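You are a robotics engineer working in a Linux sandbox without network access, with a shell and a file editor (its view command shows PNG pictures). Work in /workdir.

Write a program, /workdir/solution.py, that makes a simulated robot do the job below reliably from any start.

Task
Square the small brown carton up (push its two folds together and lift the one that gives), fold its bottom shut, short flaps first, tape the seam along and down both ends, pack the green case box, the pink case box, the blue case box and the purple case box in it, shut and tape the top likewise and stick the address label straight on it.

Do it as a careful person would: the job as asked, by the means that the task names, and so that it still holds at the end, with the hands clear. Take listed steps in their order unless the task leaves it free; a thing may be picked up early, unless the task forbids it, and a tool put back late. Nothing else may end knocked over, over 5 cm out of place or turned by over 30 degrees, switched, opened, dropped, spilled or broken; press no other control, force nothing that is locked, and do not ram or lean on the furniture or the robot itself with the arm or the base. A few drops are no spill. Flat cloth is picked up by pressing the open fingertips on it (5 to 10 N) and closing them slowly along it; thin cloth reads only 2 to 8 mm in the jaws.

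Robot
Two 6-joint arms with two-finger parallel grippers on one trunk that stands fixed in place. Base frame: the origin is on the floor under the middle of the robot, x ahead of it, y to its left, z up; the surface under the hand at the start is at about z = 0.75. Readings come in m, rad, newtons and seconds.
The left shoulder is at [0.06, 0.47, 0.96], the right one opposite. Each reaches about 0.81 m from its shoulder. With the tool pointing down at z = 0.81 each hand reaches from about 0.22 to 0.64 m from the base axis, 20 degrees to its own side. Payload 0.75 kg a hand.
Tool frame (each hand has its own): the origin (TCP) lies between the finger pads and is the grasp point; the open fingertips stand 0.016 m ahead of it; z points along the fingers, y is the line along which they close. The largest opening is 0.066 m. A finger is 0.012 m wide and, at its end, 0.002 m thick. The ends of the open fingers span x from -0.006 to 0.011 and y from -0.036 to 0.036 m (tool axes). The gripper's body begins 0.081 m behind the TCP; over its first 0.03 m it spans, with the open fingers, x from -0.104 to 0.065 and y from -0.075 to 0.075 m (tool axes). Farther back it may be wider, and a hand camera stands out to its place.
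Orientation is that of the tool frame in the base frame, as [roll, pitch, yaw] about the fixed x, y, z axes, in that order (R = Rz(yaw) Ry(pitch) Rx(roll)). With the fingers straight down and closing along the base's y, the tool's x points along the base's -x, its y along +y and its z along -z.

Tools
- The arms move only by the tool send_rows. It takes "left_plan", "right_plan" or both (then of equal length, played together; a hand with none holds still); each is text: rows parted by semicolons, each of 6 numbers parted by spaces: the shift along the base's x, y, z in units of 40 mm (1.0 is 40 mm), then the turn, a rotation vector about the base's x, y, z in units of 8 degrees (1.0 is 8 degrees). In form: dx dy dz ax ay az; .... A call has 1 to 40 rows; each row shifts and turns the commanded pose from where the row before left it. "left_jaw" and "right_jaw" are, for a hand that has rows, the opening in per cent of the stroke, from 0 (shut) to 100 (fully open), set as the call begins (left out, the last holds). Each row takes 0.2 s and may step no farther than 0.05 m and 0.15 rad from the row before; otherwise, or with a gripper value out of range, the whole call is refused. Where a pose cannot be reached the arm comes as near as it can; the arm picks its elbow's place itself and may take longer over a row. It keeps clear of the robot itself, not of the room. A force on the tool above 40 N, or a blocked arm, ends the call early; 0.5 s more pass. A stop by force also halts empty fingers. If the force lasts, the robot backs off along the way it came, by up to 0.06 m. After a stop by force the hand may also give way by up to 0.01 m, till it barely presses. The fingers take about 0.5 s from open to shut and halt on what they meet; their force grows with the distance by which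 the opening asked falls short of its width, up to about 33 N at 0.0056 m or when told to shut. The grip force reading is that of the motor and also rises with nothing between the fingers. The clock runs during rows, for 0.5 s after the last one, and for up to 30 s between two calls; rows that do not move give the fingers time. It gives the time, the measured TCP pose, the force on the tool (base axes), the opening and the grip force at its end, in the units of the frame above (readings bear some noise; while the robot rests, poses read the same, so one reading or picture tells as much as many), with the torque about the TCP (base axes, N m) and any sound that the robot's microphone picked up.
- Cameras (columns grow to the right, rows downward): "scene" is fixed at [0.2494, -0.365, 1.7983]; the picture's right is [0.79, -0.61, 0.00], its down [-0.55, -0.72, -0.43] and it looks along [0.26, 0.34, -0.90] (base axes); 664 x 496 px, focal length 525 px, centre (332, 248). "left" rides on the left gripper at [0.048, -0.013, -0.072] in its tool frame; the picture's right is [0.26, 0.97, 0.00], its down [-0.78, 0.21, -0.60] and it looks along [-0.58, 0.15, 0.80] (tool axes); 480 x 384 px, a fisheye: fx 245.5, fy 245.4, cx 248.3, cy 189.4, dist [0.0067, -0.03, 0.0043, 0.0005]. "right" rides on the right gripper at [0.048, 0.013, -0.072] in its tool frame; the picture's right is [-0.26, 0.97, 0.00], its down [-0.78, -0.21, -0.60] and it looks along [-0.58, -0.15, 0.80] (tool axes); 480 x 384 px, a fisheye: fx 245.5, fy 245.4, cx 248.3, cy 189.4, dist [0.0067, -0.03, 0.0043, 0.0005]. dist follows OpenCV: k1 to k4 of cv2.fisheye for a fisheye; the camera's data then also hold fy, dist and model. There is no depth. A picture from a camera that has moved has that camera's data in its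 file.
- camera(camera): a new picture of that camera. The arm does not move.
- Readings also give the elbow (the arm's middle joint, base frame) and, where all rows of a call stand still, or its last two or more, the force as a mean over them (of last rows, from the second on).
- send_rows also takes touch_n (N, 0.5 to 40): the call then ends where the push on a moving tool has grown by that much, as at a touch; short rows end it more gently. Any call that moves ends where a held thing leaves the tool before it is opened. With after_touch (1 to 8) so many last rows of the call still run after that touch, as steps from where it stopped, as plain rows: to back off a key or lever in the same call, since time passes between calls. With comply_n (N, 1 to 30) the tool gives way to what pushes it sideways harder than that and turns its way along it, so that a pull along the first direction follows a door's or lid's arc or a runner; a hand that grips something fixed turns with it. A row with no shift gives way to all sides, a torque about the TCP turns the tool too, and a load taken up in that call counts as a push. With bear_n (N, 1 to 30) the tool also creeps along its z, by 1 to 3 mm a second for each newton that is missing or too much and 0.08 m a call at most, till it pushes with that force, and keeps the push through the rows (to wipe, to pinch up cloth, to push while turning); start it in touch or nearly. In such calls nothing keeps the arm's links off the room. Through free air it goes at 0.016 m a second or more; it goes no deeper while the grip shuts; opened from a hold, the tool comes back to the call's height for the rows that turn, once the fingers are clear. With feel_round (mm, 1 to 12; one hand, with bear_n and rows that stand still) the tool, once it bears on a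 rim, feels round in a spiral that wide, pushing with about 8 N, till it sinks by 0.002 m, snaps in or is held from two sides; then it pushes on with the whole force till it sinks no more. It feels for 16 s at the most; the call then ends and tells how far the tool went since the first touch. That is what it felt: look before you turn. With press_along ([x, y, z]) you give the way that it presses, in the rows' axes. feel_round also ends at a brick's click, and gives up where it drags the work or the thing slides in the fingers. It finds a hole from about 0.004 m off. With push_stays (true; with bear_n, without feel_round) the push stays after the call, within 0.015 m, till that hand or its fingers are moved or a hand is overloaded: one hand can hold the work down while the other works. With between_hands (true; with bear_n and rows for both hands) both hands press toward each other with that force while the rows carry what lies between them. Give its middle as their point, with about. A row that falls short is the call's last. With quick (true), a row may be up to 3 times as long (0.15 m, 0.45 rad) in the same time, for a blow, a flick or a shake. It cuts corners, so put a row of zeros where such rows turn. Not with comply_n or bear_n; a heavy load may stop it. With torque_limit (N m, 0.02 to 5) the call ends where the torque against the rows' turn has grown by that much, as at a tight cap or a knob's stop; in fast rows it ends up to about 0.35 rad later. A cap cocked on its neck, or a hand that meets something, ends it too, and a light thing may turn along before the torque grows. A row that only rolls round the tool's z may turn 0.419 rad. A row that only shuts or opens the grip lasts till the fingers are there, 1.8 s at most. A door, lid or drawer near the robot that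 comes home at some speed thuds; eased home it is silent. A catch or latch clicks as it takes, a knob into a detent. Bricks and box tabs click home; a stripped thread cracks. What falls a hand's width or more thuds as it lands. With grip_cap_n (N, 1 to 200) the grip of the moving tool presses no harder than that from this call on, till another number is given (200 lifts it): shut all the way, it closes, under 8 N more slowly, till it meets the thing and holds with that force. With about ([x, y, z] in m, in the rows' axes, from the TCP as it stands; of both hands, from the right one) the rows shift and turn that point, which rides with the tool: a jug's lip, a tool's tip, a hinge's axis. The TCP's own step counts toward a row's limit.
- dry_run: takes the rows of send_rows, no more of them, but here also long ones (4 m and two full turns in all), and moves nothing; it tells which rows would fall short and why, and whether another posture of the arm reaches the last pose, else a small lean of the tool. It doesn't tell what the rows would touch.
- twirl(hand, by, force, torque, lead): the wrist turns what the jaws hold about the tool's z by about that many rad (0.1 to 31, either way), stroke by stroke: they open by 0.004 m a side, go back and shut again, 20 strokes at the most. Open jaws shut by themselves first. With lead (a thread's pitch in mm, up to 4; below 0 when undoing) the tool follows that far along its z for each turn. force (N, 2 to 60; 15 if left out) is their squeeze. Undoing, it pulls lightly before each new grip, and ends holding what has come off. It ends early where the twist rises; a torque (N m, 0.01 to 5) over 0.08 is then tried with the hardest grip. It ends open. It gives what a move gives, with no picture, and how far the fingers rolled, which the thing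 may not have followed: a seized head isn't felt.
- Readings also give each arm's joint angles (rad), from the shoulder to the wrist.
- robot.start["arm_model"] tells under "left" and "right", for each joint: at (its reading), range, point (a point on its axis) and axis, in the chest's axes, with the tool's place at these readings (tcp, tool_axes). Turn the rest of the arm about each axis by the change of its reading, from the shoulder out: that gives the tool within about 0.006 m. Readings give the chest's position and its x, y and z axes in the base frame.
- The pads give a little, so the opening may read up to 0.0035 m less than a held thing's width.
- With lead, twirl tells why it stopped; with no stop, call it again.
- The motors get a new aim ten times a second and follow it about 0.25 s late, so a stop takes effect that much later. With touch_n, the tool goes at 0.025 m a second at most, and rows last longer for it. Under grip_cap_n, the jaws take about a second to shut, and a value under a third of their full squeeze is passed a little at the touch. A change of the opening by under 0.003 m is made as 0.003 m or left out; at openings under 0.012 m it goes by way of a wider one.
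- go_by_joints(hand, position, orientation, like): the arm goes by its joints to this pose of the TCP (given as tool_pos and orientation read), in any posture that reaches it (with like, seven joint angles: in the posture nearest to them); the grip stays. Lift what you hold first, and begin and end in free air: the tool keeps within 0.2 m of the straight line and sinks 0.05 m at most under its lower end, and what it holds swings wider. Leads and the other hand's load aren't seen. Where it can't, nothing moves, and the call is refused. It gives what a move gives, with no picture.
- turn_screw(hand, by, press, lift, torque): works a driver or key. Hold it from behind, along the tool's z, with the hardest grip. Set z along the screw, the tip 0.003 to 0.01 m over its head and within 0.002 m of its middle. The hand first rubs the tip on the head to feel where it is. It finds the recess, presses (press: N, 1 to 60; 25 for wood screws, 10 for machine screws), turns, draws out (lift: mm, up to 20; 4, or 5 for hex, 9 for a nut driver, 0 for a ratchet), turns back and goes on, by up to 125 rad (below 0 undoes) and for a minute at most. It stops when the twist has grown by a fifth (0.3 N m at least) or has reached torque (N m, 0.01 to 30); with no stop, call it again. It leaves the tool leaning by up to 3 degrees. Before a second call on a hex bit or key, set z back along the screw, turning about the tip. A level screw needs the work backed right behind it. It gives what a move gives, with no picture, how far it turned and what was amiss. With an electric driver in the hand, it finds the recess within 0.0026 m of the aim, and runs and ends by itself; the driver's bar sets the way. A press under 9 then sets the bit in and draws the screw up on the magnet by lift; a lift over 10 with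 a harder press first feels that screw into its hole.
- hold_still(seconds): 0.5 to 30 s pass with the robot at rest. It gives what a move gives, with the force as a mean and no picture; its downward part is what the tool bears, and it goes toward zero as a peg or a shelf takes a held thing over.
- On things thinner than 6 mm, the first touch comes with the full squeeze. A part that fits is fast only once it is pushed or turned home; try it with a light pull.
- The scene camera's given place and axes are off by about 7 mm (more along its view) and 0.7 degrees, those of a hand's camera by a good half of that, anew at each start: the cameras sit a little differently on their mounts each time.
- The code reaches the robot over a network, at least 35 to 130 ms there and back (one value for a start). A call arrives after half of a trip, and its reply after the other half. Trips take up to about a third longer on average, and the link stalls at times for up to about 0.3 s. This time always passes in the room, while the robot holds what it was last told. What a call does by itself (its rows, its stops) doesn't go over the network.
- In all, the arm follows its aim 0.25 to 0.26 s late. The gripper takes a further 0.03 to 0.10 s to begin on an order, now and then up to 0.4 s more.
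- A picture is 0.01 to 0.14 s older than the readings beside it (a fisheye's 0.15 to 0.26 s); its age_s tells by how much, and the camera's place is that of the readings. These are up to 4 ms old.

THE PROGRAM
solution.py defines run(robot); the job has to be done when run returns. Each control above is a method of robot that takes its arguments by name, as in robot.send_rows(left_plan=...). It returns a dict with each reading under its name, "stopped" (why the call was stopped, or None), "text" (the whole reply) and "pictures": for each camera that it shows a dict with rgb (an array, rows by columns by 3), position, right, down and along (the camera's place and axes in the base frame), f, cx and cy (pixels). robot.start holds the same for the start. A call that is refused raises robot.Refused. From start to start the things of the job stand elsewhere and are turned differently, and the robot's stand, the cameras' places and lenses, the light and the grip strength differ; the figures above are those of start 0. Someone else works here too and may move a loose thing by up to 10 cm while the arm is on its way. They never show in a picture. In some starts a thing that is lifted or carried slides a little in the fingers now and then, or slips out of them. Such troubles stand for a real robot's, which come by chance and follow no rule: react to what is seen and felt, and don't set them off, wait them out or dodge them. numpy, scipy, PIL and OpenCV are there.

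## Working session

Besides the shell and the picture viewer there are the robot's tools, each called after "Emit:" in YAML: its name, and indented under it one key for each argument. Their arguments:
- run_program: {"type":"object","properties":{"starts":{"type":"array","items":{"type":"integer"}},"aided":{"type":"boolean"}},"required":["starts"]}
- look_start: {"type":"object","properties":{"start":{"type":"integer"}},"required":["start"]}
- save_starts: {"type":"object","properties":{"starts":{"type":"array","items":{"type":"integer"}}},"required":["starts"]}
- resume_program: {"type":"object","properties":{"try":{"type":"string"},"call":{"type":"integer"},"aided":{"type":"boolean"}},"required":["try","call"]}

Start 0 reads:
time_s: 0.0
left_tool_pos: [0.3753, 0.1849, 1.004]
left_orientation: [3.133, -0.009, 3.141]
left_contact_force: [-1.0, 0.1, 1.4]
left_moment: [0.0, -0.01, 0.0]
left_finger_gap: 0.066
left_finger_force: 0.0
left_joint angles: [0.735, 0.241, 0.0, 1.442, 0.0, 1.471, 0.733]
left_elbow: [0.1559, 0.3829, 1.2371]
right_tool_pos: [0.3314, -0.1234, 1.0337]
right_orientation: [-3.131, -0.01, -3.14]
right_contact_force: [0.3, -0.5, 0.1]
right_moment: [0.04, -0.02, 0.02]
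right_finger_gap: 0.066
right_finger_force: 0.1
right_joint angles: [0.906, 0.291, 0.0, 1.269, 0.002, 1.595, 0.902]
right_elbow: [0.148, -0.3571, 1.2301]
chest position: [-0.0001, 0.0001, 0.96]
chest axes: [[1.0, 0.0, 0.0], [0.0, 1.0, 0.0], [0.0, 0.0, 1.0]]
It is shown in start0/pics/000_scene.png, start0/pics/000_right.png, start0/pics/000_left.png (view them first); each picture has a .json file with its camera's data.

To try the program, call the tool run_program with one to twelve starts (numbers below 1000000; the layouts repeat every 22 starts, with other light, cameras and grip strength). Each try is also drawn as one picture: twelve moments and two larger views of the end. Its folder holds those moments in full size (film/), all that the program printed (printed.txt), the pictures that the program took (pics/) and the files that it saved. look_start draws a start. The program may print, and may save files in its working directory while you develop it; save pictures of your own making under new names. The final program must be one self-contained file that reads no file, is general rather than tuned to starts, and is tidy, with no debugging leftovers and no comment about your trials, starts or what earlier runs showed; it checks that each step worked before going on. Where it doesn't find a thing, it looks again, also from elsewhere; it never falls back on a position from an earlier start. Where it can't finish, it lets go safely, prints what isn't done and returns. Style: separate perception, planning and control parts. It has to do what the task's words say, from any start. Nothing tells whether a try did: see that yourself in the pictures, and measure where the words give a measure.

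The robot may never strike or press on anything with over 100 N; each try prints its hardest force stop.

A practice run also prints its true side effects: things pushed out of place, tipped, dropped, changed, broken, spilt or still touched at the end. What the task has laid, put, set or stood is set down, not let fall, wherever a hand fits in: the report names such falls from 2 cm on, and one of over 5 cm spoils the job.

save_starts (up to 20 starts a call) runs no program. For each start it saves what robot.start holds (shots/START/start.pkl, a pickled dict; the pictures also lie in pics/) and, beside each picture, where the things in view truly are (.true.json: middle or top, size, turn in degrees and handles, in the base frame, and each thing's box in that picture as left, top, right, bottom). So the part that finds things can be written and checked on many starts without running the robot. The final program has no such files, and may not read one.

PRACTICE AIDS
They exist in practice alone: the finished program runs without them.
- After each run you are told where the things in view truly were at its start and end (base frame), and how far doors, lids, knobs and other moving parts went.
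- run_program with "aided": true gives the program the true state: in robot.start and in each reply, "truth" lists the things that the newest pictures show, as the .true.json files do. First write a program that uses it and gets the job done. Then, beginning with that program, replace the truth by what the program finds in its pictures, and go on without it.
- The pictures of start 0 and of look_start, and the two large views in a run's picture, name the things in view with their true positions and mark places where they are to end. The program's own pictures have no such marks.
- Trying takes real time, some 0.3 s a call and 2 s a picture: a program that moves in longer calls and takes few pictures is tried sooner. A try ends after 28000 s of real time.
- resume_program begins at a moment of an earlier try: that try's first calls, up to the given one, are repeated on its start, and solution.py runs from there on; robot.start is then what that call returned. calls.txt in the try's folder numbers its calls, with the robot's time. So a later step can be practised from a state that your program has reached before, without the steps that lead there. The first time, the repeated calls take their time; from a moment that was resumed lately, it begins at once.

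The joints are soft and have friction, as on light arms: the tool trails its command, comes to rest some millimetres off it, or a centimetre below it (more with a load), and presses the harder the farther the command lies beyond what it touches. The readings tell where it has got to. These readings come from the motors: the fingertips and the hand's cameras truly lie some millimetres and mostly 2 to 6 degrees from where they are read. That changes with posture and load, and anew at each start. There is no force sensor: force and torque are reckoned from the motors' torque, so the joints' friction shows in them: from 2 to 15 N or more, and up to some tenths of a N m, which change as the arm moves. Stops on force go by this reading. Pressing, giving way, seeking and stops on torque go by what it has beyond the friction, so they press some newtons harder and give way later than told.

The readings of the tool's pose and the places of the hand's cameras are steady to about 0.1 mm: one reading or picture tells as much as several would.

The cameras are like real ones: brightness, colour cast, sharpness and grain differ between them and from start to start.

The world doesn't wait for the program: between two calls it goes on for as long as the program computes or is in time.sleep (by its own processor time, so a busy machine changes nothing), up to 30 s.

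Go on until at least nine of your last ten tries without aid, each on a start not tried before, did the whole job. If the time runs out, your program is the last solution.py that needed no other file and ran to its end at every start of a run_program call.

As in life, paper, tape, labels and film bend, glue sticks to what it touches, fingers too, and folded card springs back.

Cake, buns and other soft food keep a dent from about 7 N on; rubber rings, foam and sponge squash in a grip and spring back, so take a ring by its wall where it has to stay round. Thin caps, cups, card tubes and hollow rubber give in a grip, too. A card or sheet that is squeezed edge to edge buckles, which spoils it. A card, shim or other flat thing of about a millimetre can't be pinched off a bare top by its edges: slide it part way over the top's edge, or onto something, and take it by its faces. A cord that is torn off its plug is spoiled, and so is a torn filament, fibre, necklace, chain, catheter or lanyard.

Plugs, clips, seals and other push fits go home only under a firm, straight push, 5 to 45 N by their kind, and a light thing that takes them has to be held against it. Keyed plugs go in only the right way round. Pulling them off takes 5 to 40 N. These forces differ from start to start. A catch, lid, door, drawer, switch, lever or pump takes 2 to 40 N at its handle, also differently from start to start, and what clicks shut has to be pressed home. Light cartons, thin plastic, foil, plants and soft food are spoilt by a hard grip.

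```bash
cd /workdir; ls -laR . | head -50; cat start0/pics/*.json; nproc; free -g; python3 -V; pip list 2>/dev/null
```

```text
.:
total 16
drwxr-xr-x  4 agent agent 4096 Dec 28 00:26 .
drwxr-xr-x 22 root  root  4096 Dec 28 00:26 ..
drwxr-xr-x  2 agent agent 4096 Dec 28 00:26 pics
drwxr-xr-x  3 agent agent 4096 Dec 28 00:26 start0

./pics:
total 8
drwxr-xr-x 2 agent agent 4096 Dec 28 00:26 .
drwxr-xr-x 4 agent agent 4096 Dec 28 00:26 ..

./start0:
total 12
drwxr-xr-x 3 agent agent 4096 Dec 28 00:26 .
drwxr-xr-x 4 agent agent 4096 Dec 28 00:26 ..
drwxr-xr-x 2 agent agent 4096 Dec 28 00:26 pics

./start0/pics:
total 1000
drwxr-xr-x 2 agent agent   4096 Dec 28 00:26 .
drwxr-xr-x 3 agent agent   4096 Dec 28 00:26 ..
-rw-r--r-- 1 agent agent    271 Jan  1  1970 000_left.json
-rw-r--r-- 1 agent agent 257435 Jan  1  1970 000_left.png
-rw-r--r-- 1 agent agent    275 Jan  1  1970 000_right.json
-rw-r--r-- 1 agent agent 295947 Jan  1  1970 000_right.png
-rw-r--r-- 1 agent agent    196 Jan  1  1970 000_scene.json
-rw-r--r-- 1 agent agent 444944 Jan  1  1970 000_scene.png
{"position": [0.3276, 0.1724, 1.0777], "right": [-0.2561, 0.9666, 0.0097], "down": [0.7813, 0.2011, 0.5909], "along": [0.5692, 0.159, -0.8067], "f": 245.5, "cx": 248.3, "cy": 189.4, "fy": 245.4, "dist": [0.0067, -0.03, 0.0043, 0.0005], "model": "fisheye", "age_s": 0.191}{"position": [0.2829, -0.1102, 1.1073], "right": [0.2536, 0.9672, -0.0136], "down": [0.7826, -0.1969, 0.5906], "along": [0.5686, -0.1604, -0.8068], "f": 245.5, "cx": 248.3, "cy": 189.4, "fy": 245.4, "dist": [0.0067, -0.03, 0.0043, 0.0005], "model": "fisheye", "age_s": 0.211}{"position": [0.2494, -0.365, 1.7983], "right": [0.7944, -0.6074, 0.0], "down": [-0.549, -0.718, -0.4277], "along": [0.2598, 0.3398, -0.9039], "f": 524.9, "cx": 332.0, "cy": 248.0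, "age_s": 0.042}2
               total        used        free      shared  buff/cache   available
Mem:               3           0           3           0           0           3
Swap:              0           0           0
Python 3.13.15
```

View /workdir/start0/pics/000_scene.png

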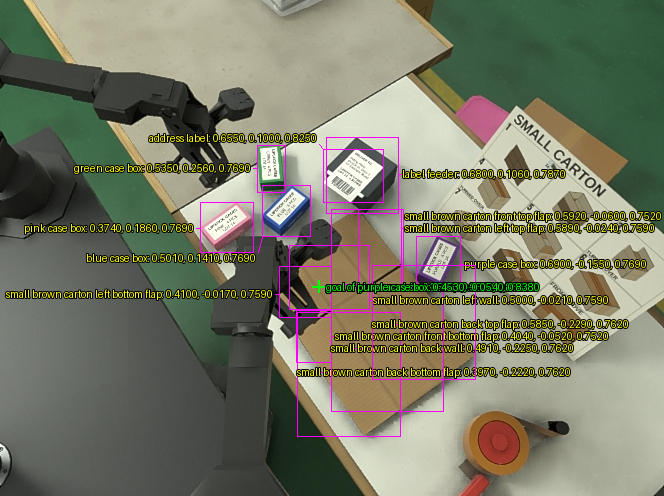

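View /workdir/start0/pics/000_left.png

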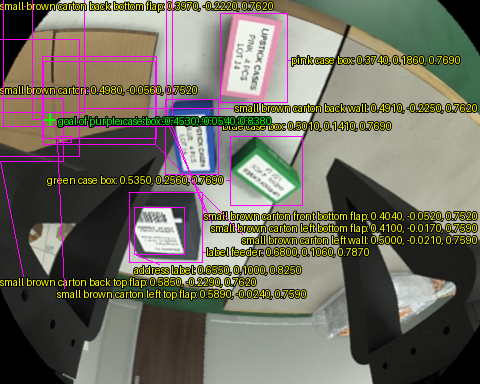

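View /workdir/start0/pics/000_right.png

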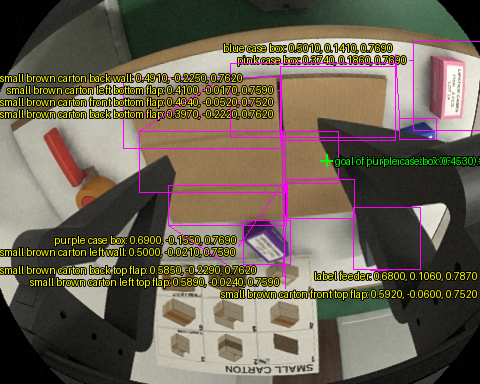

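Emit:
save_starts:
  starts: [0,1,2,3,4,5,6,7,8,9,10,11,12,13,14,15,16,17,18,19]

```text
shots/0: start.pkl, pics/000_scene.true.json, pics/000_right.true.json, pics/000_left.true.json
shots/1: start.pkl, pics/000_scene.true.json, pics/000_right.true.json, pics/000_left.true.json
shots/2: start.pkl, pics/000_scene.true.json, pics/000_right.true.json, pics/000_left.true.json
shots/3: start.pkl, pics/000_scene.true.json, pics/000_right.true.json, pics/000_left.true.json
shots/4: start.pkl, pics/000_scene.true.json, pics/000_right.true.json, pics/000_left.true.json
shots/5: start.pkl, pics/000_scene.true.json, pics/000_right.true.json, pics/000_left.true.json
shots/6: start.pkl, pics/000_scene.true.json, pics/000_right.true.json, pics/000_left.true.json
shots/7: start.pkl, pics/000_scene.true.json, pics/000_right.true.json, pics/000_left.true.json
shots/8: start.pkl, pics/000_scene.true.json, pics/000_right.true.json, pics/000_left.true.json
shots/9: start.pkl, pics/000_scene.true.json, pics/000_right.true.json, pics/000_left.true.json
shots/10: start.pkl, pics/000_scene.true.json, pics/000_right.true.json, pics/000_left.true.json
shots/11: start.pkl, pics/000_scene.true.json, pics/000_right.true.json, pics/000_left.true.json
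shots/12: start.pkl, pics/000_scene.true.json, pics/000_right.true.json, pics/000_left.true.json
shots/13: start.pkl, pics/000_scene.true.json, pics/000_right.true.json, pics/000_left.true.json
shots/14: start.pkl, pics/000_scene.true.json, pics/000_right.true.json, pics/000_left.true.json
shots/15: start.pkl, pics/000_scene.true.json, pics/000_right.true.json, pics/000_left.true.json
shots/16: start.pkl, pics/000_scene.true.json, pics/000_right.true.json, pics/000_left.true.json
shots/17: start.pkl, pics/000_scene.true.json, pics/000_right.true.json, pics/000_left.true.json
shots/18: start.pkl, pics/000_scene.true.json, pics/000_right.true.json, pics/000_left.true.json
shots/19: start.pkl, pics/000_scene.true.json, pics/000_right.true.json, pics/000_left.true.json
```

```bash
cd /workdir; python3 -c "
import numpy, scipy, cv2, PIL
print(numpy.__version__, scipy.__version__, cv2.__version__, PIL.__version__)
"; python3 -c "import matplotlib; print(matplotlib.__version__)"; python3 -c "import mujoco"; which gcc g++ ffmpeg
```

```text
2.3.5 1.16.1 4.12.0 12.3.0Traceback (most recent call last):
  File "<string>", line 1, in <module>
    import matplotlib; print(matplotlib.__version__)
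    ^^^^^^^^^^^^^^^^^
ModuleNotFoundError: No module named 'matplotlib'
which: no gcc in (/usr/local/sbin:/usr/local/bin:/usr/sbin:/usr/bin:/sbin:/bin)
which: no g++ in (/usr/local/sbin:/usr/local/bin:/usr/sbin:/usr/bin:/sbin:/bin)
which: no ffmpeg in (/usr/local/sbin:/usr/local/bin:/usr/sbin:/usr/bin:/sbin:/bin)
```

```bash
cd /workdir; ls shots/0 shots/0/pics; cat shots/0/pics/000_scene.true.json; python3 -c "
import pickle
s=pickle.load(open('shots/0/start.pkl','rb'))
for k,v in s.items():
    if k=='pictures':
        for c,p in v.items(): print(c,{a:(b if a!='rgb' else b.shape) for a,b in p.items()})
    else: print(k,v)
"; python3 -c "import mujoco; print(mujoco.__version__)"; python3 -c "
import pkgutil
print([m.name for m in pkgutil.iter_modules() if 'site-packages' in str(m.module_finder)])"
```

```text
shots/0:
pics
start.pkl

shots/0/pics:
000_left.json
000_left.png
000_left.true.json
000_right.json
000_right.png
000_right.true.json
000_scene.json
000_scene.png
000_scene.true.json
{"time_s": 0.0, "things": [{"name": "small brown carton", "centre": [0.498, -0.056, 0.752], "size": [0.24, 0.101, 0.004], "yaw": -92.0, "tilt": 0, "foot_top_z": [0.75, 0.753]}, {"name": "green case box", "centre": [0.535, 0.256, 0.769], "size": [0.1, 0.054, 0.038], "yaw": -120.0, "tilt": 0, "foot_top_z": [0.75, 0.788], "box": [257, 145, 285, 192]}, {"name": "small brown carton inside", "top": [0.453, -0.054, 0.838], "size": [0.228, 0.158], "yaw": -92.0}, {"name": "pink case box", "centre": [0.374, 0.186, 0.769], "size": [0.1, 0.054, 0.038], "yaw": 5.0, "tilt": 0, "foot_top_z": [0.75, 0.788], "box": [200, 202, 253, 252]}, {"name": "blue case box", "centre": [0.501, 0.141, 0.769], "size": [0.1, 0.054, 0.038], "yaw": 14.0, "tilt": 0, "foot_top_z": [0.75, 0.788], "box": [262, 185, 310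, 236]}, {"name": "purple case box", "centre": [0.69, -0.155, 0.769], "size": [0.1, 0.054, 0.038], "yaw": 26.0, "tilt": 0, "foot_top_z": [0.75, 0.788], "box": [416, 236, 460, 291]}, {"name": "address label", "centre": [0.655, 0.1, 0.825], "size": [0.076, 0.114, 0.0], "yaw": -76.0, "tilt": 0, "foot_top_z": [0.824, 0.826], "box": [323, 149, 383, 202]}, {"name": "small brown carton back bottom flap", "centre": [0.397, -0.222, 0.762], "handles": [[0.361, -0.259, 0.762]], "moves": "turns", "axis": [-0.04, -1.0, 0.0], "pivot": [0.44, -0.223, 0.762], "now": 0.0, "shut_open": [90.0, 0.0], "box": [297, 312, 400, 436]}, {"name": "small brown carton front bottom flap", "centre": [0.404, -0.052, 0.752], "handles": [[0.371, -0.011, 0.752]], "moves": "turns", "axis": [0.04, 1.0, 0.0], "pivot": [0.447, -0.054, 0.752], "now": 0.0, "shut_open": [90.0, 0.0], "box": [296, 310, 331, 362]}, {"name": "small brown carton left bottom flap", "centre": [0.41, -0.017, 0.759], "handles": [[0.374, -0.043, 0.76]], "moves": "turns", "axis": [-0.04, -1.0, 0.03], "pivot": [0.453, -0.019, 0.759], "now": 0.0, "shut_open": [90.0, 0.0], "box": [279, 266, 331, 317]}, {"name": "small brown carton back wall", "centre": [0.491, -0.225, 0.762], "moves": "turns", "axis": [-1.0, 0.04, 0.0], "pivot": [0.486, -0.345, 0.76], "now": 178.0, "shut_open": [90.0, 0.0], "box": [331, 284, 443, 411]}, {"name": "small brown carton left wall", "centre": [0.5, -0.021, 0.759], "moves": "turns", "axis": [-1.0, 0.04, 0.0], "pivot": [0.496, -0.106, 0.76], "now": 2.0, "shut_open": [90.0, 0.0], "box": [289, 245, 369, 309]}, {"name": "small brown carton back top flap", "centre": [0.585, -0.229, 0.762], "handles": [[0.619, -0.231, 0.762]], "moves": "turns", "axis": [0.04, 1.0, 0.0], "pivot": [0.542, -0.228, 0.762], "now": 0.0, "shut_open":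 [90.0, 0.0], "box": [372, 265, 475, 379]}, {"name": "label feeder", "centre": [0.68, 0.106, 0.787], "size": [0.12, 0.118, 0.075], "yaw": -76.0, "tilt": 0, "foot_top_z": [0.75, 0.825], "box": [326, 137, 398, 213]}, {"name": "small brown carton left top flap", "centre": [0.589, -0.024, 0.759], "handles": [[0.624, -0.026, 0.759]], "moves": "turns", "axis": [0.04, 1.0, -0.03], "pivot": [0.546, -0.023, 0.759], "now": 0.0, "shut_open": [90.0, 0.0], "box": [331, 209, 401, 284]}, {"name": "small brown carton front top flap", "centre": [0.592, -0.06, 0.752], "handles": [[0.627, -0.061, 0.752]], "moves": "turns", "axis": [-0.04, -1.0, 0.0], "pivot": [0.549, -0.058, 0.752], "now": 0.0, "shut_open": [90.0, 0.0], "box": [358, 209, 403, 285]}]}stopped None
text time_s: 0.0
left_tool_pos: [0.3753, 0.1849, 1.004]
left_orientation: [3.133, -0.009, 3.141]
left_contact_force: [-1.0, 0.1, 1.4]
left_moment: [0.0, -0.01, 0.0]
left_finger_gap: 0.066
left_finger_force: 0.0
left_joint angles: [0.735, 0.241, 0.0, 1.442, 0.0, 1.471, 0.733]
left_elbow: [0.1559, 0.3829, 1.2371]
right_tool_pos: [0.3314, -0.1234, 1.0337]
right_orientation: [-3.131, -0.01, -3.14]
right_contact_force: [0.3, -0.5, 0.1]
right_moment: [0.04, -0.02, 0.02]
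right_finger_gap: 0.066
right_finger_force: 0.1
right_joint angles: [0.906, 0.291, 0.0, 1.269, 0.002, 1.595, 0.902]
right_elbow: [0.148, -0.3571, 1.2301]
chest position: [-0.0001, 0.0001, 0.96]
chest axes: [[1.0, 0.0, 0.0], [0.0, 1.0, 0.0], [0.0, 0.0, 1.0]]
time_s 0.0
left_tool_pos [0.3753, 0.1849, 1.004]
left_orientation [3.133, -0.009, 3.141]
left_contact_force [-1.0, 0.1, 1.4]
left_moment [0.0, -0.01, 0.0]
left_finger_gap 0.066
left_finger_force 0.0
left_joint angles [0.735, 0.241, 0.0, 1.442, 0.0, 1.471, 0.733]
left_elbow [0.1559, 0.3829, 1.2371]
right_tool_pos [0.3314, -0.1234, 1.0337]
right_orientation [-3.131, -0.01, -3.14]
right_contact_force [0.3, -0.5, 0.1]
right_moment [0.04, -0.02, 0.02]
right_finger_gap 0.066
right_finger_force 0.1
right_joint angles [0.906, 0.291, 0.0, 1.269, 0.002, 1.595, 0.902]
right_elbow [0.148, -0.3571, 1.2301]
chest position [-0.0001, 0.0001, 0.96]
chest axes [[1.0, 0.0, 0.0], [0.0, 1.0, 0.0], [0.0, 0.0, 1.0]]
scene {'position': array([ 0.2494, -0.365 ,  1.7983]), 'right': array([ 0.7944, -0.6074,  0.    ]), 'down': array([-0.549 , -0.718 , -0.4277]), 'along': array([ 0.2598,  0.3398, -0.9039]), 'f': 524.9, 'cx': 332.0, 'cy': 248.0, 'age_s': 0.042, 'rgb': (496, 664, 3)}
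right {'position': array([ 0.2829, -0.1102,  1.1073]), 'right': array([ 0.2536,  0.9672, -0.0136]), 'down': array([ 0.7826, -0.1969,  0.5906]), 'along': array([ 0.5686, -0.1604, -0.8068]), 'f': 245.5, 'cx': 248.3, 'cy': 189.4, 'fy': 245.4, 'dist': array([ 0.0067, -0.03  ,  0.0043,  0.0005]), 'model': 'fisheye', 'age_s': 0.211, 'rgb': (384, 480, 3)}
left {'position': array([0.3276, 0.1724, 1.0777]), 'right': array([-0.2561,  0.9666,  0.0097]), 'down': array([0.7813, 0.2011, 0.5909]), 'along': array([ 0.5692,  0.159 , -0.8067]), 'f': 245.5, 'cx': 248.3, 'cy': 189.4, 'fy': 245.4, 'dist': array([ 0.0067, -0.03  ,  0.0043,  0.0005]), 'model': 'fisheye', 'age_s': 0.191, 'rgb': (384, 480, 3)}
arm_model {'left': {'at': [0.73478, 0.24103, 0.0, 1.44164, 0.00052, 1.47166, 0.73339], 'range': [[-3.05433, 3.05433], [-1.81514, 1.22173], [0.0, 0.0], [0.03491, 3.10669], [-3.05433, 3.05433], [-1.8326, 2.19911], [-3.05433, 3.05433]], 'point': [[0.06, 0.47, -0.048], [0.06, 0.47, 0.0], [0.06, 0.47, 0.0], [0.156, 0.3832, 0.2771], [0.3035, 0.25, 0.2548], [0.3773, 0.1834, 0.2436], [0.3762, 0.1842, 0.1389]], 'axis': [[0.0, 0.0, -1.0], [0.6704, 0.742, 0.0], [0.0, 0.0, 0.0], [0.6704, 0.742, 0.0], [-0.7374, 0.6662, 0.1117], [0.6703, 0.7421, -0.0006], [0.0099, -0.0082, 0.9999]], 'slides': [False, False, False, False, False, False, False], 'tcp': [0.3754, 0.185, 0.0439], 'tool_axes': [[-1.0, 0.0004, 0.0091], [0.0005, 1.0, 0.0082], [-0.0091, 0.0082, -0.9999]]}, 'right': {'at': [0.9053, 0.29095, 0.0, 1.26973, 0.00192, 1.5961, 0.90268], 'range': [[-3.05433, 3.05433], [-1.81514, 1.22173], [0.0, 0.0], [0.03491, 3.10669], [-3.05433, 3.05433], [-1.8326, 2.19911], [-3.05433, 3.05433]], 'point': [[0.06, -0.47, -0.0481], [0.06, -0.47, 0.0], [0.06, -0.47, 0.0], [0.1484, -0.3574, 0.2703], [0.2719, -0.2001, 0.2723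], [0.3336, -0.1215, 0.2733], [0.3325, -0.1226, 0.1686]], 'axis': [[0.0, 0.0, 1.0], [-0.7866, 0.6175, 0.0], [0.0, 0.0, 0.0], [-0.7866, 0.6175, 0.0], [0.6175, 0.7865, 0.0101], [-0.7866, 0.6175, 0.0019], [-0.0109, -0.0108, -0.9999]], 'slides': [False, False, False, False, False, False, False], 'tcp': [0.3315, -0.1236, 0.0736], 'tool_axes': [[-0.9999, -0.0018, 0.0101], [-0.0019, 0.9999, -0.0107], [-0.0101, -0.0108, -0.9999]]}}
3.10.0
['OpenGL', 'PIL', 'absl', 'etils', 'fsspec', 'glfw', 'importlib_resources', 'mujoco', 'numpy', 'scipy', 'typing_extensions', 'zipp']
```

Emit:
save_starts:
  starts: [20,21,22,23,24,25,26,27,28,29,30,31,32,33,34,35,36,37,38,39]

```text
shots/20: start.pkl, pics/000_scene.true.json, pics/000_right.true.json, pics/000_left.true.json
shots/21: start.pkl, pics/000_scene.true.json, pics/000_right.true.json, pics/000_left.true.json
shots/22: start.pkl, pics/000_scene.true.json, pics/000_right.true.json, pics/000_left.true.json
shots/23: start.pkl, pics/000_scene.true.json, pics/000_right.true.json, pics/000_left.true.json
shots/24: start.pkl, pics/000_scene.true.json, pics/000_right.true.json, pics/000_left.true.json
shots/25: start.pkl, pics/000_scene.true.json, pics/000_right.true.json, pics/000_left.true.json
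shots/26: start.pkl, pics/000_scene.true.json, pics/000_right.true.json, pics/000_left.true.json
shots/27: start.pkl, pics/000_scene.true.json, pics/000_right.true.json, pics/000_left.true.json
shots/28: start.pkl, pics/000_scene.true.json, pics/000_right.true.json, pics/000_left.true.json
shots/29: start.pkl, pics/000_scene.true.json, pics/000_right.true.json, pics/000_left.true.json
shots/30: start.pkl, pics/000_scene.true.json, pics/000_right.true.json, pics/000_left.true.json
shots/31: start.pkl, pics/000_scene.true.json, pics/000_right.true.json, pics/000_left.true.json
shots/32: start.pkl, pics/000_scene.true.json, pics/000_right.true.json, pics/000_left.true.json
shots/33: start.pkl, pics/000_scene.true.json, pics/000_right.true.json, pics/000_left.true.json
shots/34: start.pkl, pics/000_scene.true.json, pics/000_right.true.json, pics/000_left.true.json
shots/35: start.pkl, pics/000_scene.true.json, pics/000_right.true.json, pics/000_left.true.json
shots/36: start.pkl, pics/000_scene.true.json, pics/000_right.true.json, pics/000_left.true.json
shots/37: start.pkl, pics/000_scene.true.json, pics/000_right.true.json, pics/000_left.true.json
shots/38: start.pkl, pics/000_scene.true.json, pics/000_right.true.json, pics/000_left.true.json
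shots/39: start.pkl, pics/000_scene.true.json, pics/000_right.true.json, pics/000_left.true.json
```

```bash
cd /workdir; mkdir -p tools view; cat > tools/sheet.py <<'EOF'
import sys
from PIL import Image, ImageDraw
def sheet(files,out,cols=3,scale=1.0,labels=None):
    ims=[Image.open(f).convert('RGB') if isinstance(f,str) else f for f in files]
    w=max(i.width for i in ims);h=max(i.height for i in ims)
    w=int(w*scale);h=int(h*scale)
    rows=(len(ims)+cols-1)//cols
    S=Image.new('RGB',(w*cols,h*rows))
    for k,i in enumerate(ims):
        i=i.resize((int(i.width*scale),int(i.height*scale)),Image.LANCZOS)
        d=ImageDraw.Draw(i)
        t=labels[k] if labels else (files[k][-28:] if isinstance(files[k],str) else str(k))
        d.rectangle([0,0,6*len(t)+4,12],fill=(0,0,0)); d.text((2,0),t,fill=(255,255,0))
        S.paste(i,((k%cols)*w,(k//cols)*h))
    S.save(out)
if __name__=='__main__':
    sheet(sys.argv[4:],sys.argv[1],int(sys.argv[2]),float(sys.argv[3]))
EOF
python3 tools/sheet.py view/a.png 3 1 shots/{0,1,2,3,4,5}/pics/000_scene.png
python3 tools/sheet.py view/b.png 4 0.7 shots/{6,7,8,9,10,11,12,13,14,15,16,17,18,19,20,21}/pics/000_scene.png
```

```text
(no output)
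```

View /workdir/view/a.png

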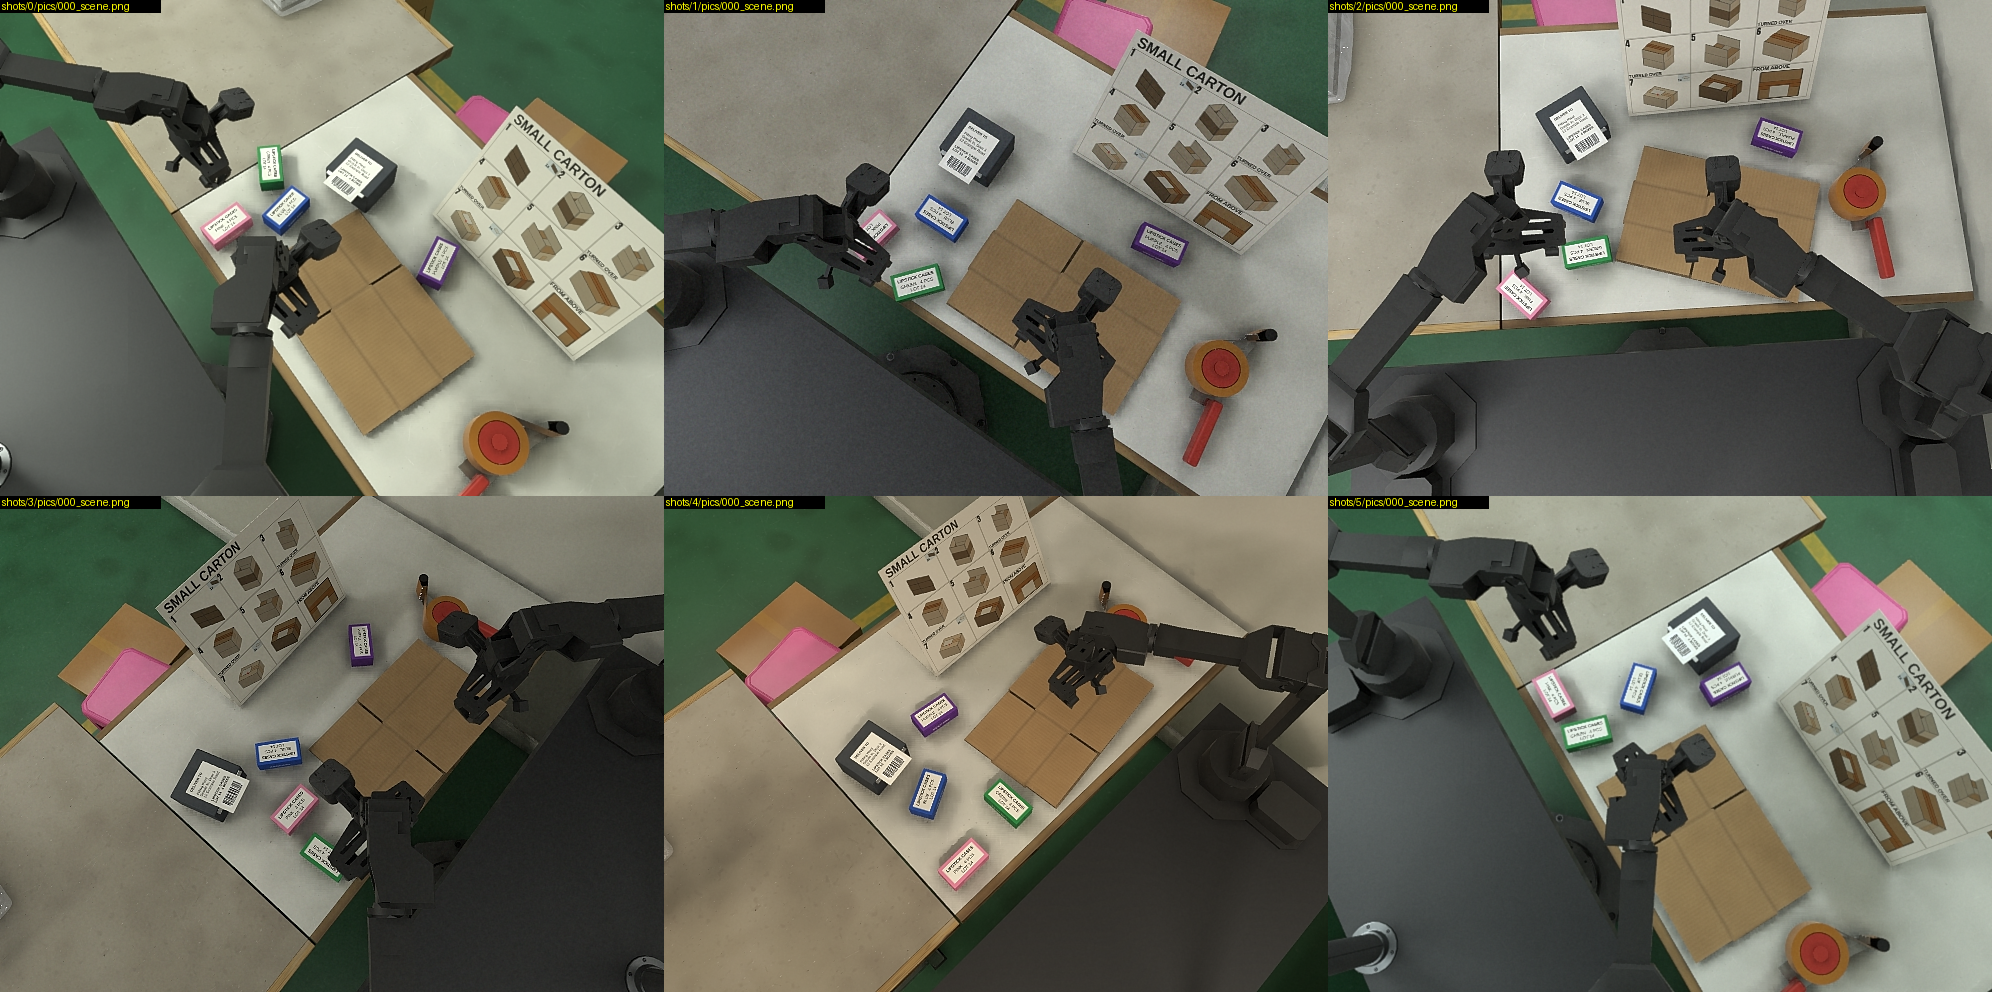

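View /workdir/view/b.png

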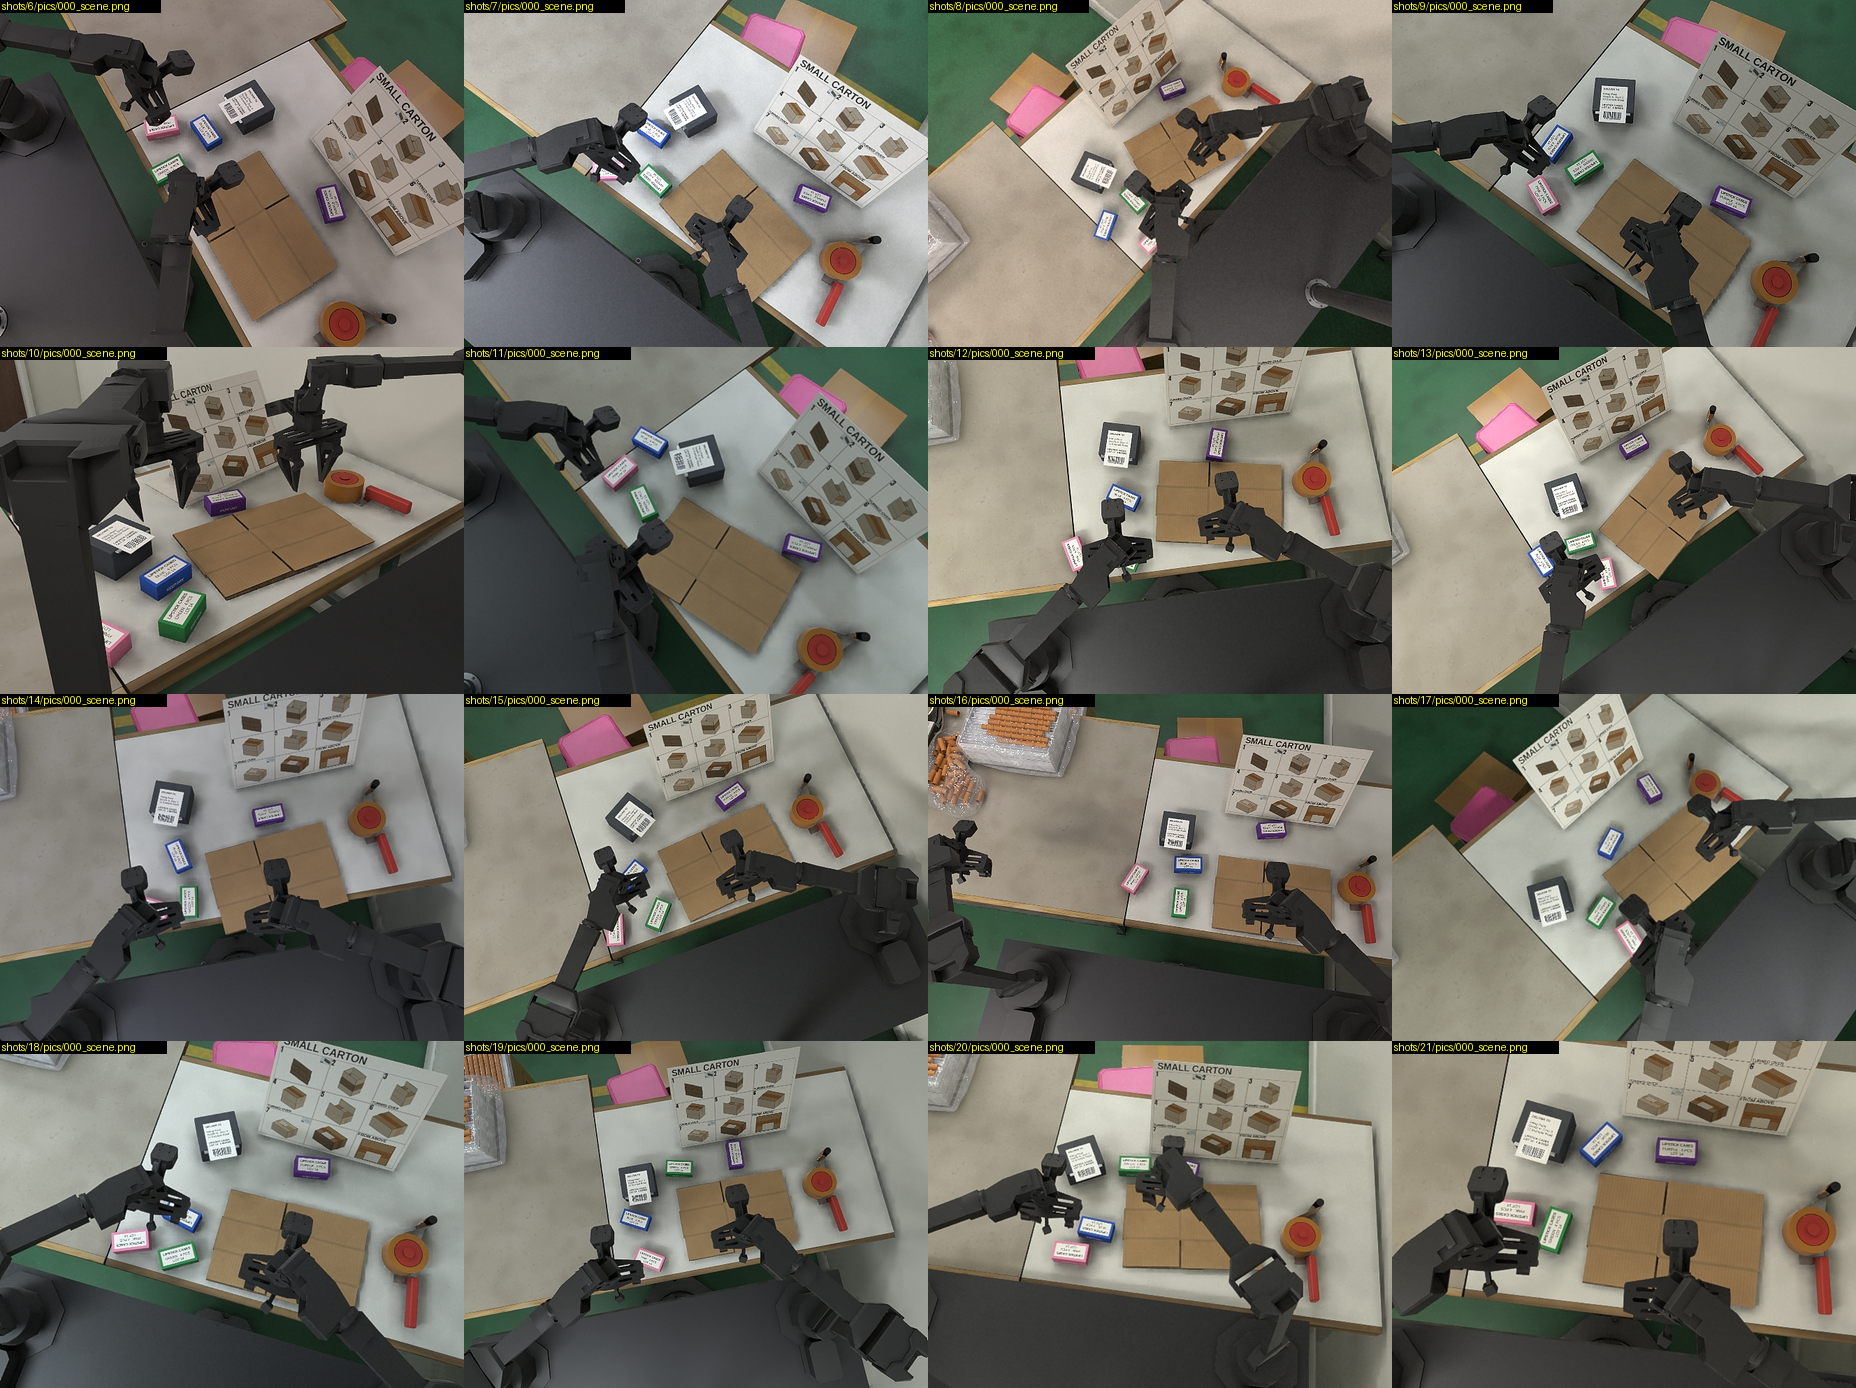

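```bash
cd /workdir; cat > tools/tab.py <<'EOF'
import json,pickle,numpy as np
names=set()
for s in range(23):
    T={}
    for c in ['scene','left','right']:
        for t in json.load(open(f'shots/{s}/pics/000_{c}.true.json'))['things']:
            T[t['name']]=t; names.add(t['name'])
    st=pickle.load(open(f'shots/{s}/start.pkl','rb'))
    def f(n):
        t=T.get(n)
        if not t: return '-'
        return '%s %.0f'%(' '.join('%.3f'%v for v in t['centre'][:2]),t['yaw'])
    sc=st['pictures']['scene']
    print(s,'C',f('small brown carton'),T['small brown carton']['size'],T['small brown carton']['foot_top_z'],'|',' | '.join(n[0]+':'+f(n) for n in ['green case box','pink case box','blue case box','purple case box','label feeder','address label','tape gun']))
    print('     cam',np.round(sc['position'],2),sc['f'],sc['rgb'].shape,'chest',st['chest position'],st['arm_model']['left']['point'][1],st['arm_model']['right']['point'][1], st['left_tool_pos'],st['right_tool_pos'])
print(names)
EOF
python3 tools/tab.py; python3 - <<'EOF'
import json
for s in [1,10]:
  for t in json.load(open(f'/workdir/shots/{s}/pics/000_scene.true.json'))['things']: print(t)
EOF
```

```text
0 C 0.498 -0.056 -92 [0.24, 0.101, 0.004] [0.75, 0.753] | g:0.535 0.256 -120 | p:0.374 0.186 5 | b:0.501 0.141 14 | p:0.690 -0.155 26 | l:0.680 0.106 -76 | a:0.655 0.100 -76 | t:-
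     cam [ 0.25 -0.36  1.8 ] 524.9 (496, 664, 3) chest [-0.0001, 0.0001, 0.96] [0.06, 0.47, 0.0] [0.06, -0.47, 0.0] [0.3753, 0.1849, 1.004] [0.3314, -0.1234, 1.0337]
{'name': 'green case box', 'centre': [0.346, 0.102, 0.769], 'size': [0.1, 0.054, 0.038], 'yaw': -41.0, 'tilt': 0, 'foot_top_z': [0.75, 0.788], 'box': [226, 263, 281, 303]}
{'name': 'small brown carton inside', 'top': [0.435, -0.085, 0.838], 'size': [0.228, 0.158], 'yaw': -90.0}
{'name': 'pink case box', 'centre': [0.376, 0.24, 0.769], 'size': [0.1, 0.054, 0.038], 'yaw': 170.0, 'tilt': 0, 'foot_top_z': [0.75, 0.788], 'box': [190, 209, 236, 262]}
{'name': 'blue case box', 'centre': [0.487, 0.139, 0.769], 'size': [0.1, 0.054, 0.038], 'yaw': 90.0, 'tilt': 0, 'foot_top_z': [0.75, 0.788], 'box': [251, 194, 305, 243]}
{'name': 'purple case box', 'centre': [0.692, -0.273, 0.769], 'size': [0.1, 0.054, 0.038], 'yaw': -83.0, 'tilt': 0, 'foot_top_z': [0.75, 0.788], 'box': [466, 222, 525, 268]}
{'name': 'address label', 'centre': [0.625, 0.16, 0.825], 'size': [0.076, 0.114, 0.0], 'yaw': -90.0, 'tilt': 0, 'foot_top_z': [0.824, 0.826], 'box': [274, 122, 336, 184]}
{'name': 'small brown carton back bottom flap', 'centre': [0.386, -0.255, 0.762], 'handles': [[0.351, -0.294, 0.762]], 'moves': 'turns', 'axis': [0.0, -1.0, 0.0], 'pivot': [0.429, -0.255, 0.762], 'now': 0.0, 'shut_open': [90.0, 0.0], 'box': [350, 325, 471, 416]}
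{'name': 'small brown carton front bottom flap', 'centre': [0.386, -0.085, 0.752], 'handles': [[0.351, -0.046, 0.752]], 'moves': 'turns', 'axis': [0.0, 1.0, 0.0], 'pivot': [0.429, -0.085, 0.752], 'now': 0.0, 'shut_open': [90.0, 0.0], 'box': [282, 303, 356, 349]}
{'name': 'small brown carton back wall', 'centre': [0.48, -0.255, 0.762], 'moves': 'turns', 'axis': [-1.0, 0.0, 0.0], 'pivot': [0.48, -0.375, 0.76], 'now': 178.0, 'shut_open': [90.0, 0.0], 'box': [378, 272, 498, 380]}
{'name': 'small brown carton left bottom flap', 'centre': [0.39, -0.05, 0.759], 'handles': [[0.355, -0.077, 0.76]], 'moves': 'turns', 'axis': [0.0, -1.0, 0.03], 'pivot': [0.433, -0.05, 0.759], 'now': 0.0, 'shut_open': [90.0, 0.0], 'box': [283, 268, 360, 346]}
{'name': 'small brown carton left wall', 'centre': [0.48, -0.05, 0.759], 'moves': 'turns', 'axis': [-1.0, 0.0, 0.0], 'pivot': [0.48, -0.135, 0.76], 'now': 2.0, 'shut_open': [90.0, 0.0], 'box': [305, 231, 397, 303]}
{'name': 'small brown carton back top flap', 'centre': [0.574, -0.255, 0.762], 'handles': [[0.609, -0.255, 0.762]], 'moves': 'turns', 'axis': [0.0, 1.0, 0.0], 'pivot': [0.531, -0.255, 0.762], 'now': 0.0, 'shut_open': [90.0, 0.0], 'box': [400, 240, 518, 336]}
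{'name': 'small brown carton front top flap', 'centre': [0.574, -0.085, 0.752], 'handles': [[0.609, -0.085, 0.752]], 'moves': 'turns', 'axis': [0.0, -1.0, 0.0], 'pivot': [0.531, -0.085, 0.752], 'now': 0.0, 'shut_open': [90.0, 0.0], 'box': [353, 199, 420, 273]}
{'name': 'small brown carton left top flap', 'centre': [0.57, -0.05, 0.759], 'handles': [[0.605, -0.05, 0.759]], 'moves': 'turns', 'axis': [0.0, 1.0, -0.03], 'pivot': [0.527, -0.05, 0.759], 'now': 0.0, 'shut_open': [90.0, 0.0], 'box': [331, 200, 417, 273]}
{'name': 'red tape gun', 'centre': [0.499, -0.503, 0.779], 'size': [0.307, 0.125, 0.058], 'yaw': 5.0, 'tilt': 0, 'foot_top_z': [0.75, 0.808], 'handles': [[0.407, -0.528, 0.779]], 'box': [518, 329, 614, 467]}
{'name': 'label feeder', 'centre': [0.651, 0.16, 0.787], 'size': [0.12, 0.118, 0.075], 'yaw': -90.0, 'tilt': 0, 'foot_top_z': [0.75, 0.825], 'box': [275, 107, 351, 188]}
{'name': 'small brown carton', 'centre': [0.494, -0.047, 0.752], 'size': [0.24, 0.101, 0.004], 'yaw': -98.0, 'tilt': 0, 'foot_top_z': [0.75, 0.753], 'box': [266, 293, 393, 330]}
{'name': 'green case box', 'centre': [0.376, 0.189, 0.769], 'size': [0.1, 0.054, 0.038], 'yaw': -57.0, 'tilt': 0, 'foot_top_z': [0.75, 0.788], 'box': [226, 344, 296, 423]}
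{'name': 'small brown carton inside', 'top': [0.45, -0.041, 0.838], 'size': [0.228, 0.158], 'yaw': -98.0}
{'name': 'pink case box', 'centre': [0.411, 0.342, 0.769], 'size': [0.1, 0.054, 0.038], 'yaw': 22.0, 'tilt': 0, 'foot_top_z': [0.75, 0.788], 'box': [145, 389, 189, 458]}
{'name': 'blue case box', 'centre': [0.493, 0.157, 0.769], 'size': [0.1, 0.054, 0.038], 'yaw': -77.0, 'tilt': 0, 'foot_top_z': [0.75, 0.788], 'box': [199, 297, 275, 364]}
{'name': 'purple case box', 'centre': [0.672, -0.129, 0.769], 'size': [0.1, 0.054, 0.038], 'yaw': 75.0, 'tilt': 0, 'foot_top_z': [0.75, 0.788], 'box': [292, 203, 352, 243]}
{'name': 'address label', 'centre': [0.607, 0.192, 0.825], 'size': [0.076, 0.114, 0.0], 'yaw': -71.0, 'tilt': 0, 'foot_top_z': [0.824, 0.826], 'box': [131, 248, 222, 296]}
{'name': 'small brown carton front bottom flap', 'centre': [0.401, -0.034, 0.752], 'handles': [[0.372, 0.009, 0.752]], 'moves': 'turns', 'axis': [0.13, 0.99, 0.0], 'pivot': [0.444, -0.04, 0.752], 'now': 0.0, 'shut_open': [90.0, 0.0], 'box': [297, 295, 455, 363]}
{'name': 'small brown carton left bottom flap', 'centre': [0.409, 0.0, 0.759], 'handles': [[0.371, -0.022, 0.76]], 'moves': 'turns', 'axis': [-0.13, -0.99, 0.03], 'pivot': [0.452, -0.006, 0.759], 'now': 0.0, 'shut_open': [90.0, 0.0], 'box': [296, 291, 417, 359]}
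{'name': 'small brown carton back bottom flap', 'centre': [0.379, -0.203, 0.762], 'handles': [[0.339, -0.237, 0.762]], 'moves': 'turns', 'axis': [-0.13, -0.99, 0.0], 'pivot': [0.422, -0.208, 0.762], 'now': 0.0, 'shut_open': [90.0, 0.0], 'box': [391, 253, 537, 321]}
{'name': 'small brown carton right bottom flap', 'centre': [0.378, -0.238, 0.755], 'handles': [[0.347, -0.206, 0.754]], 'moves': 'turns', 'axis': [0.13, 0.99, -0.03], 'pivot': [0.421, -0.244, 0.755], 'now': -0.0, 'shut_open': [90.0, 0.0], 'box': [454, 282, 527, 311]}
{'name': 'small brown carton left wall', 'centre': [0.499, -0.012, 0.759], 'moves': 'turns', 'axis': [-0.99, 0.13, 0.0], 'pivot': [0.488, -0.096, 0.76], 'now': 2.0, 'shut_open': [90.0, 0.0], 'box': [267, 263, 387, 327]}
{'name': 'small brown carton back wall', 'centre': [0.472, -0.215, 0.762], 'moves': 'turns', 'axis': [-0.99, 0.13, 0.0], 'pivot': [0.456, -0.334, 0.76], 'now': 178.0, 'shut_open': [90.0, 0.0], 'box': [355, 227, 503, 293]}
{'name': 'small brown carton front top flap', 'centre': [0.587, -0.059, 0.752], 'handles': [[0.622, -0.063, 0.752]], 'moves': 'turns', 'axis': [-0.13, -0.99, 0.0], 'pivot': [0.544, -0.053, 0.752], 'now': 0.0, 'shut_open': [90.0, 0.0], 'box': [247, 242, 356, 294]}
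{'name': 'small brown carton left top flap', 'centre': [0.588, -0.023, 0.759], 'handles': [[0.622, -0.028, 0.759]], 'moves': 'turns', 'axis': [0.13, 0.99, -0.03], 'pivot': [0.545, -0.018, 0.759], 'now': 0.0, 'shut_open': [90.0, 0.0], 'box': [247, 240, 355, 293]}
{'name': 'small brown carton back top flap', 'centre': [0.565, -0.227, 0.762], 'handles': [[0.599, -0.232, 0.762]], 'moves': 'turns', 'axis': [0.13, 0.99, 0.0], 'pivot': [0.522, -0.222, 0.762], 'now': 0.0, 'shut_open': [90.0, 0.0], 'box': [333, 208, 465, 261]}Traceback (most recent call last):
  File "/workdir/tools/tab.py", line 14, in <module>
    print(s,'C',f('small brown carton'),T['small brown carton']['size'],T['small brown carton']['foot_top_z'],'|',' | '.join(n[0]+':'+f(n) for n in ['green case box','pink case box','blue case box','purple case box','label feeder','address label','tape gun']))
                                        ~^^^^^^^^^^^^^^^^^^^^^^
KeyError: 'small brown carton'
```

```bash
cd /workdir; python3 -c "
from PIL import Image
i=Image.open('shots/20/pics/000_scene.png').crop((310,20,550,190)).resize((1440,1020),Image.BICUBIC); i.save('view/a.png')
i=Image.open('shots/10/pics/000_scene.png').resize((1992,1488),Image.BICUBIC); i.save('view/b.png')
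"
```

```text
(no output)
```

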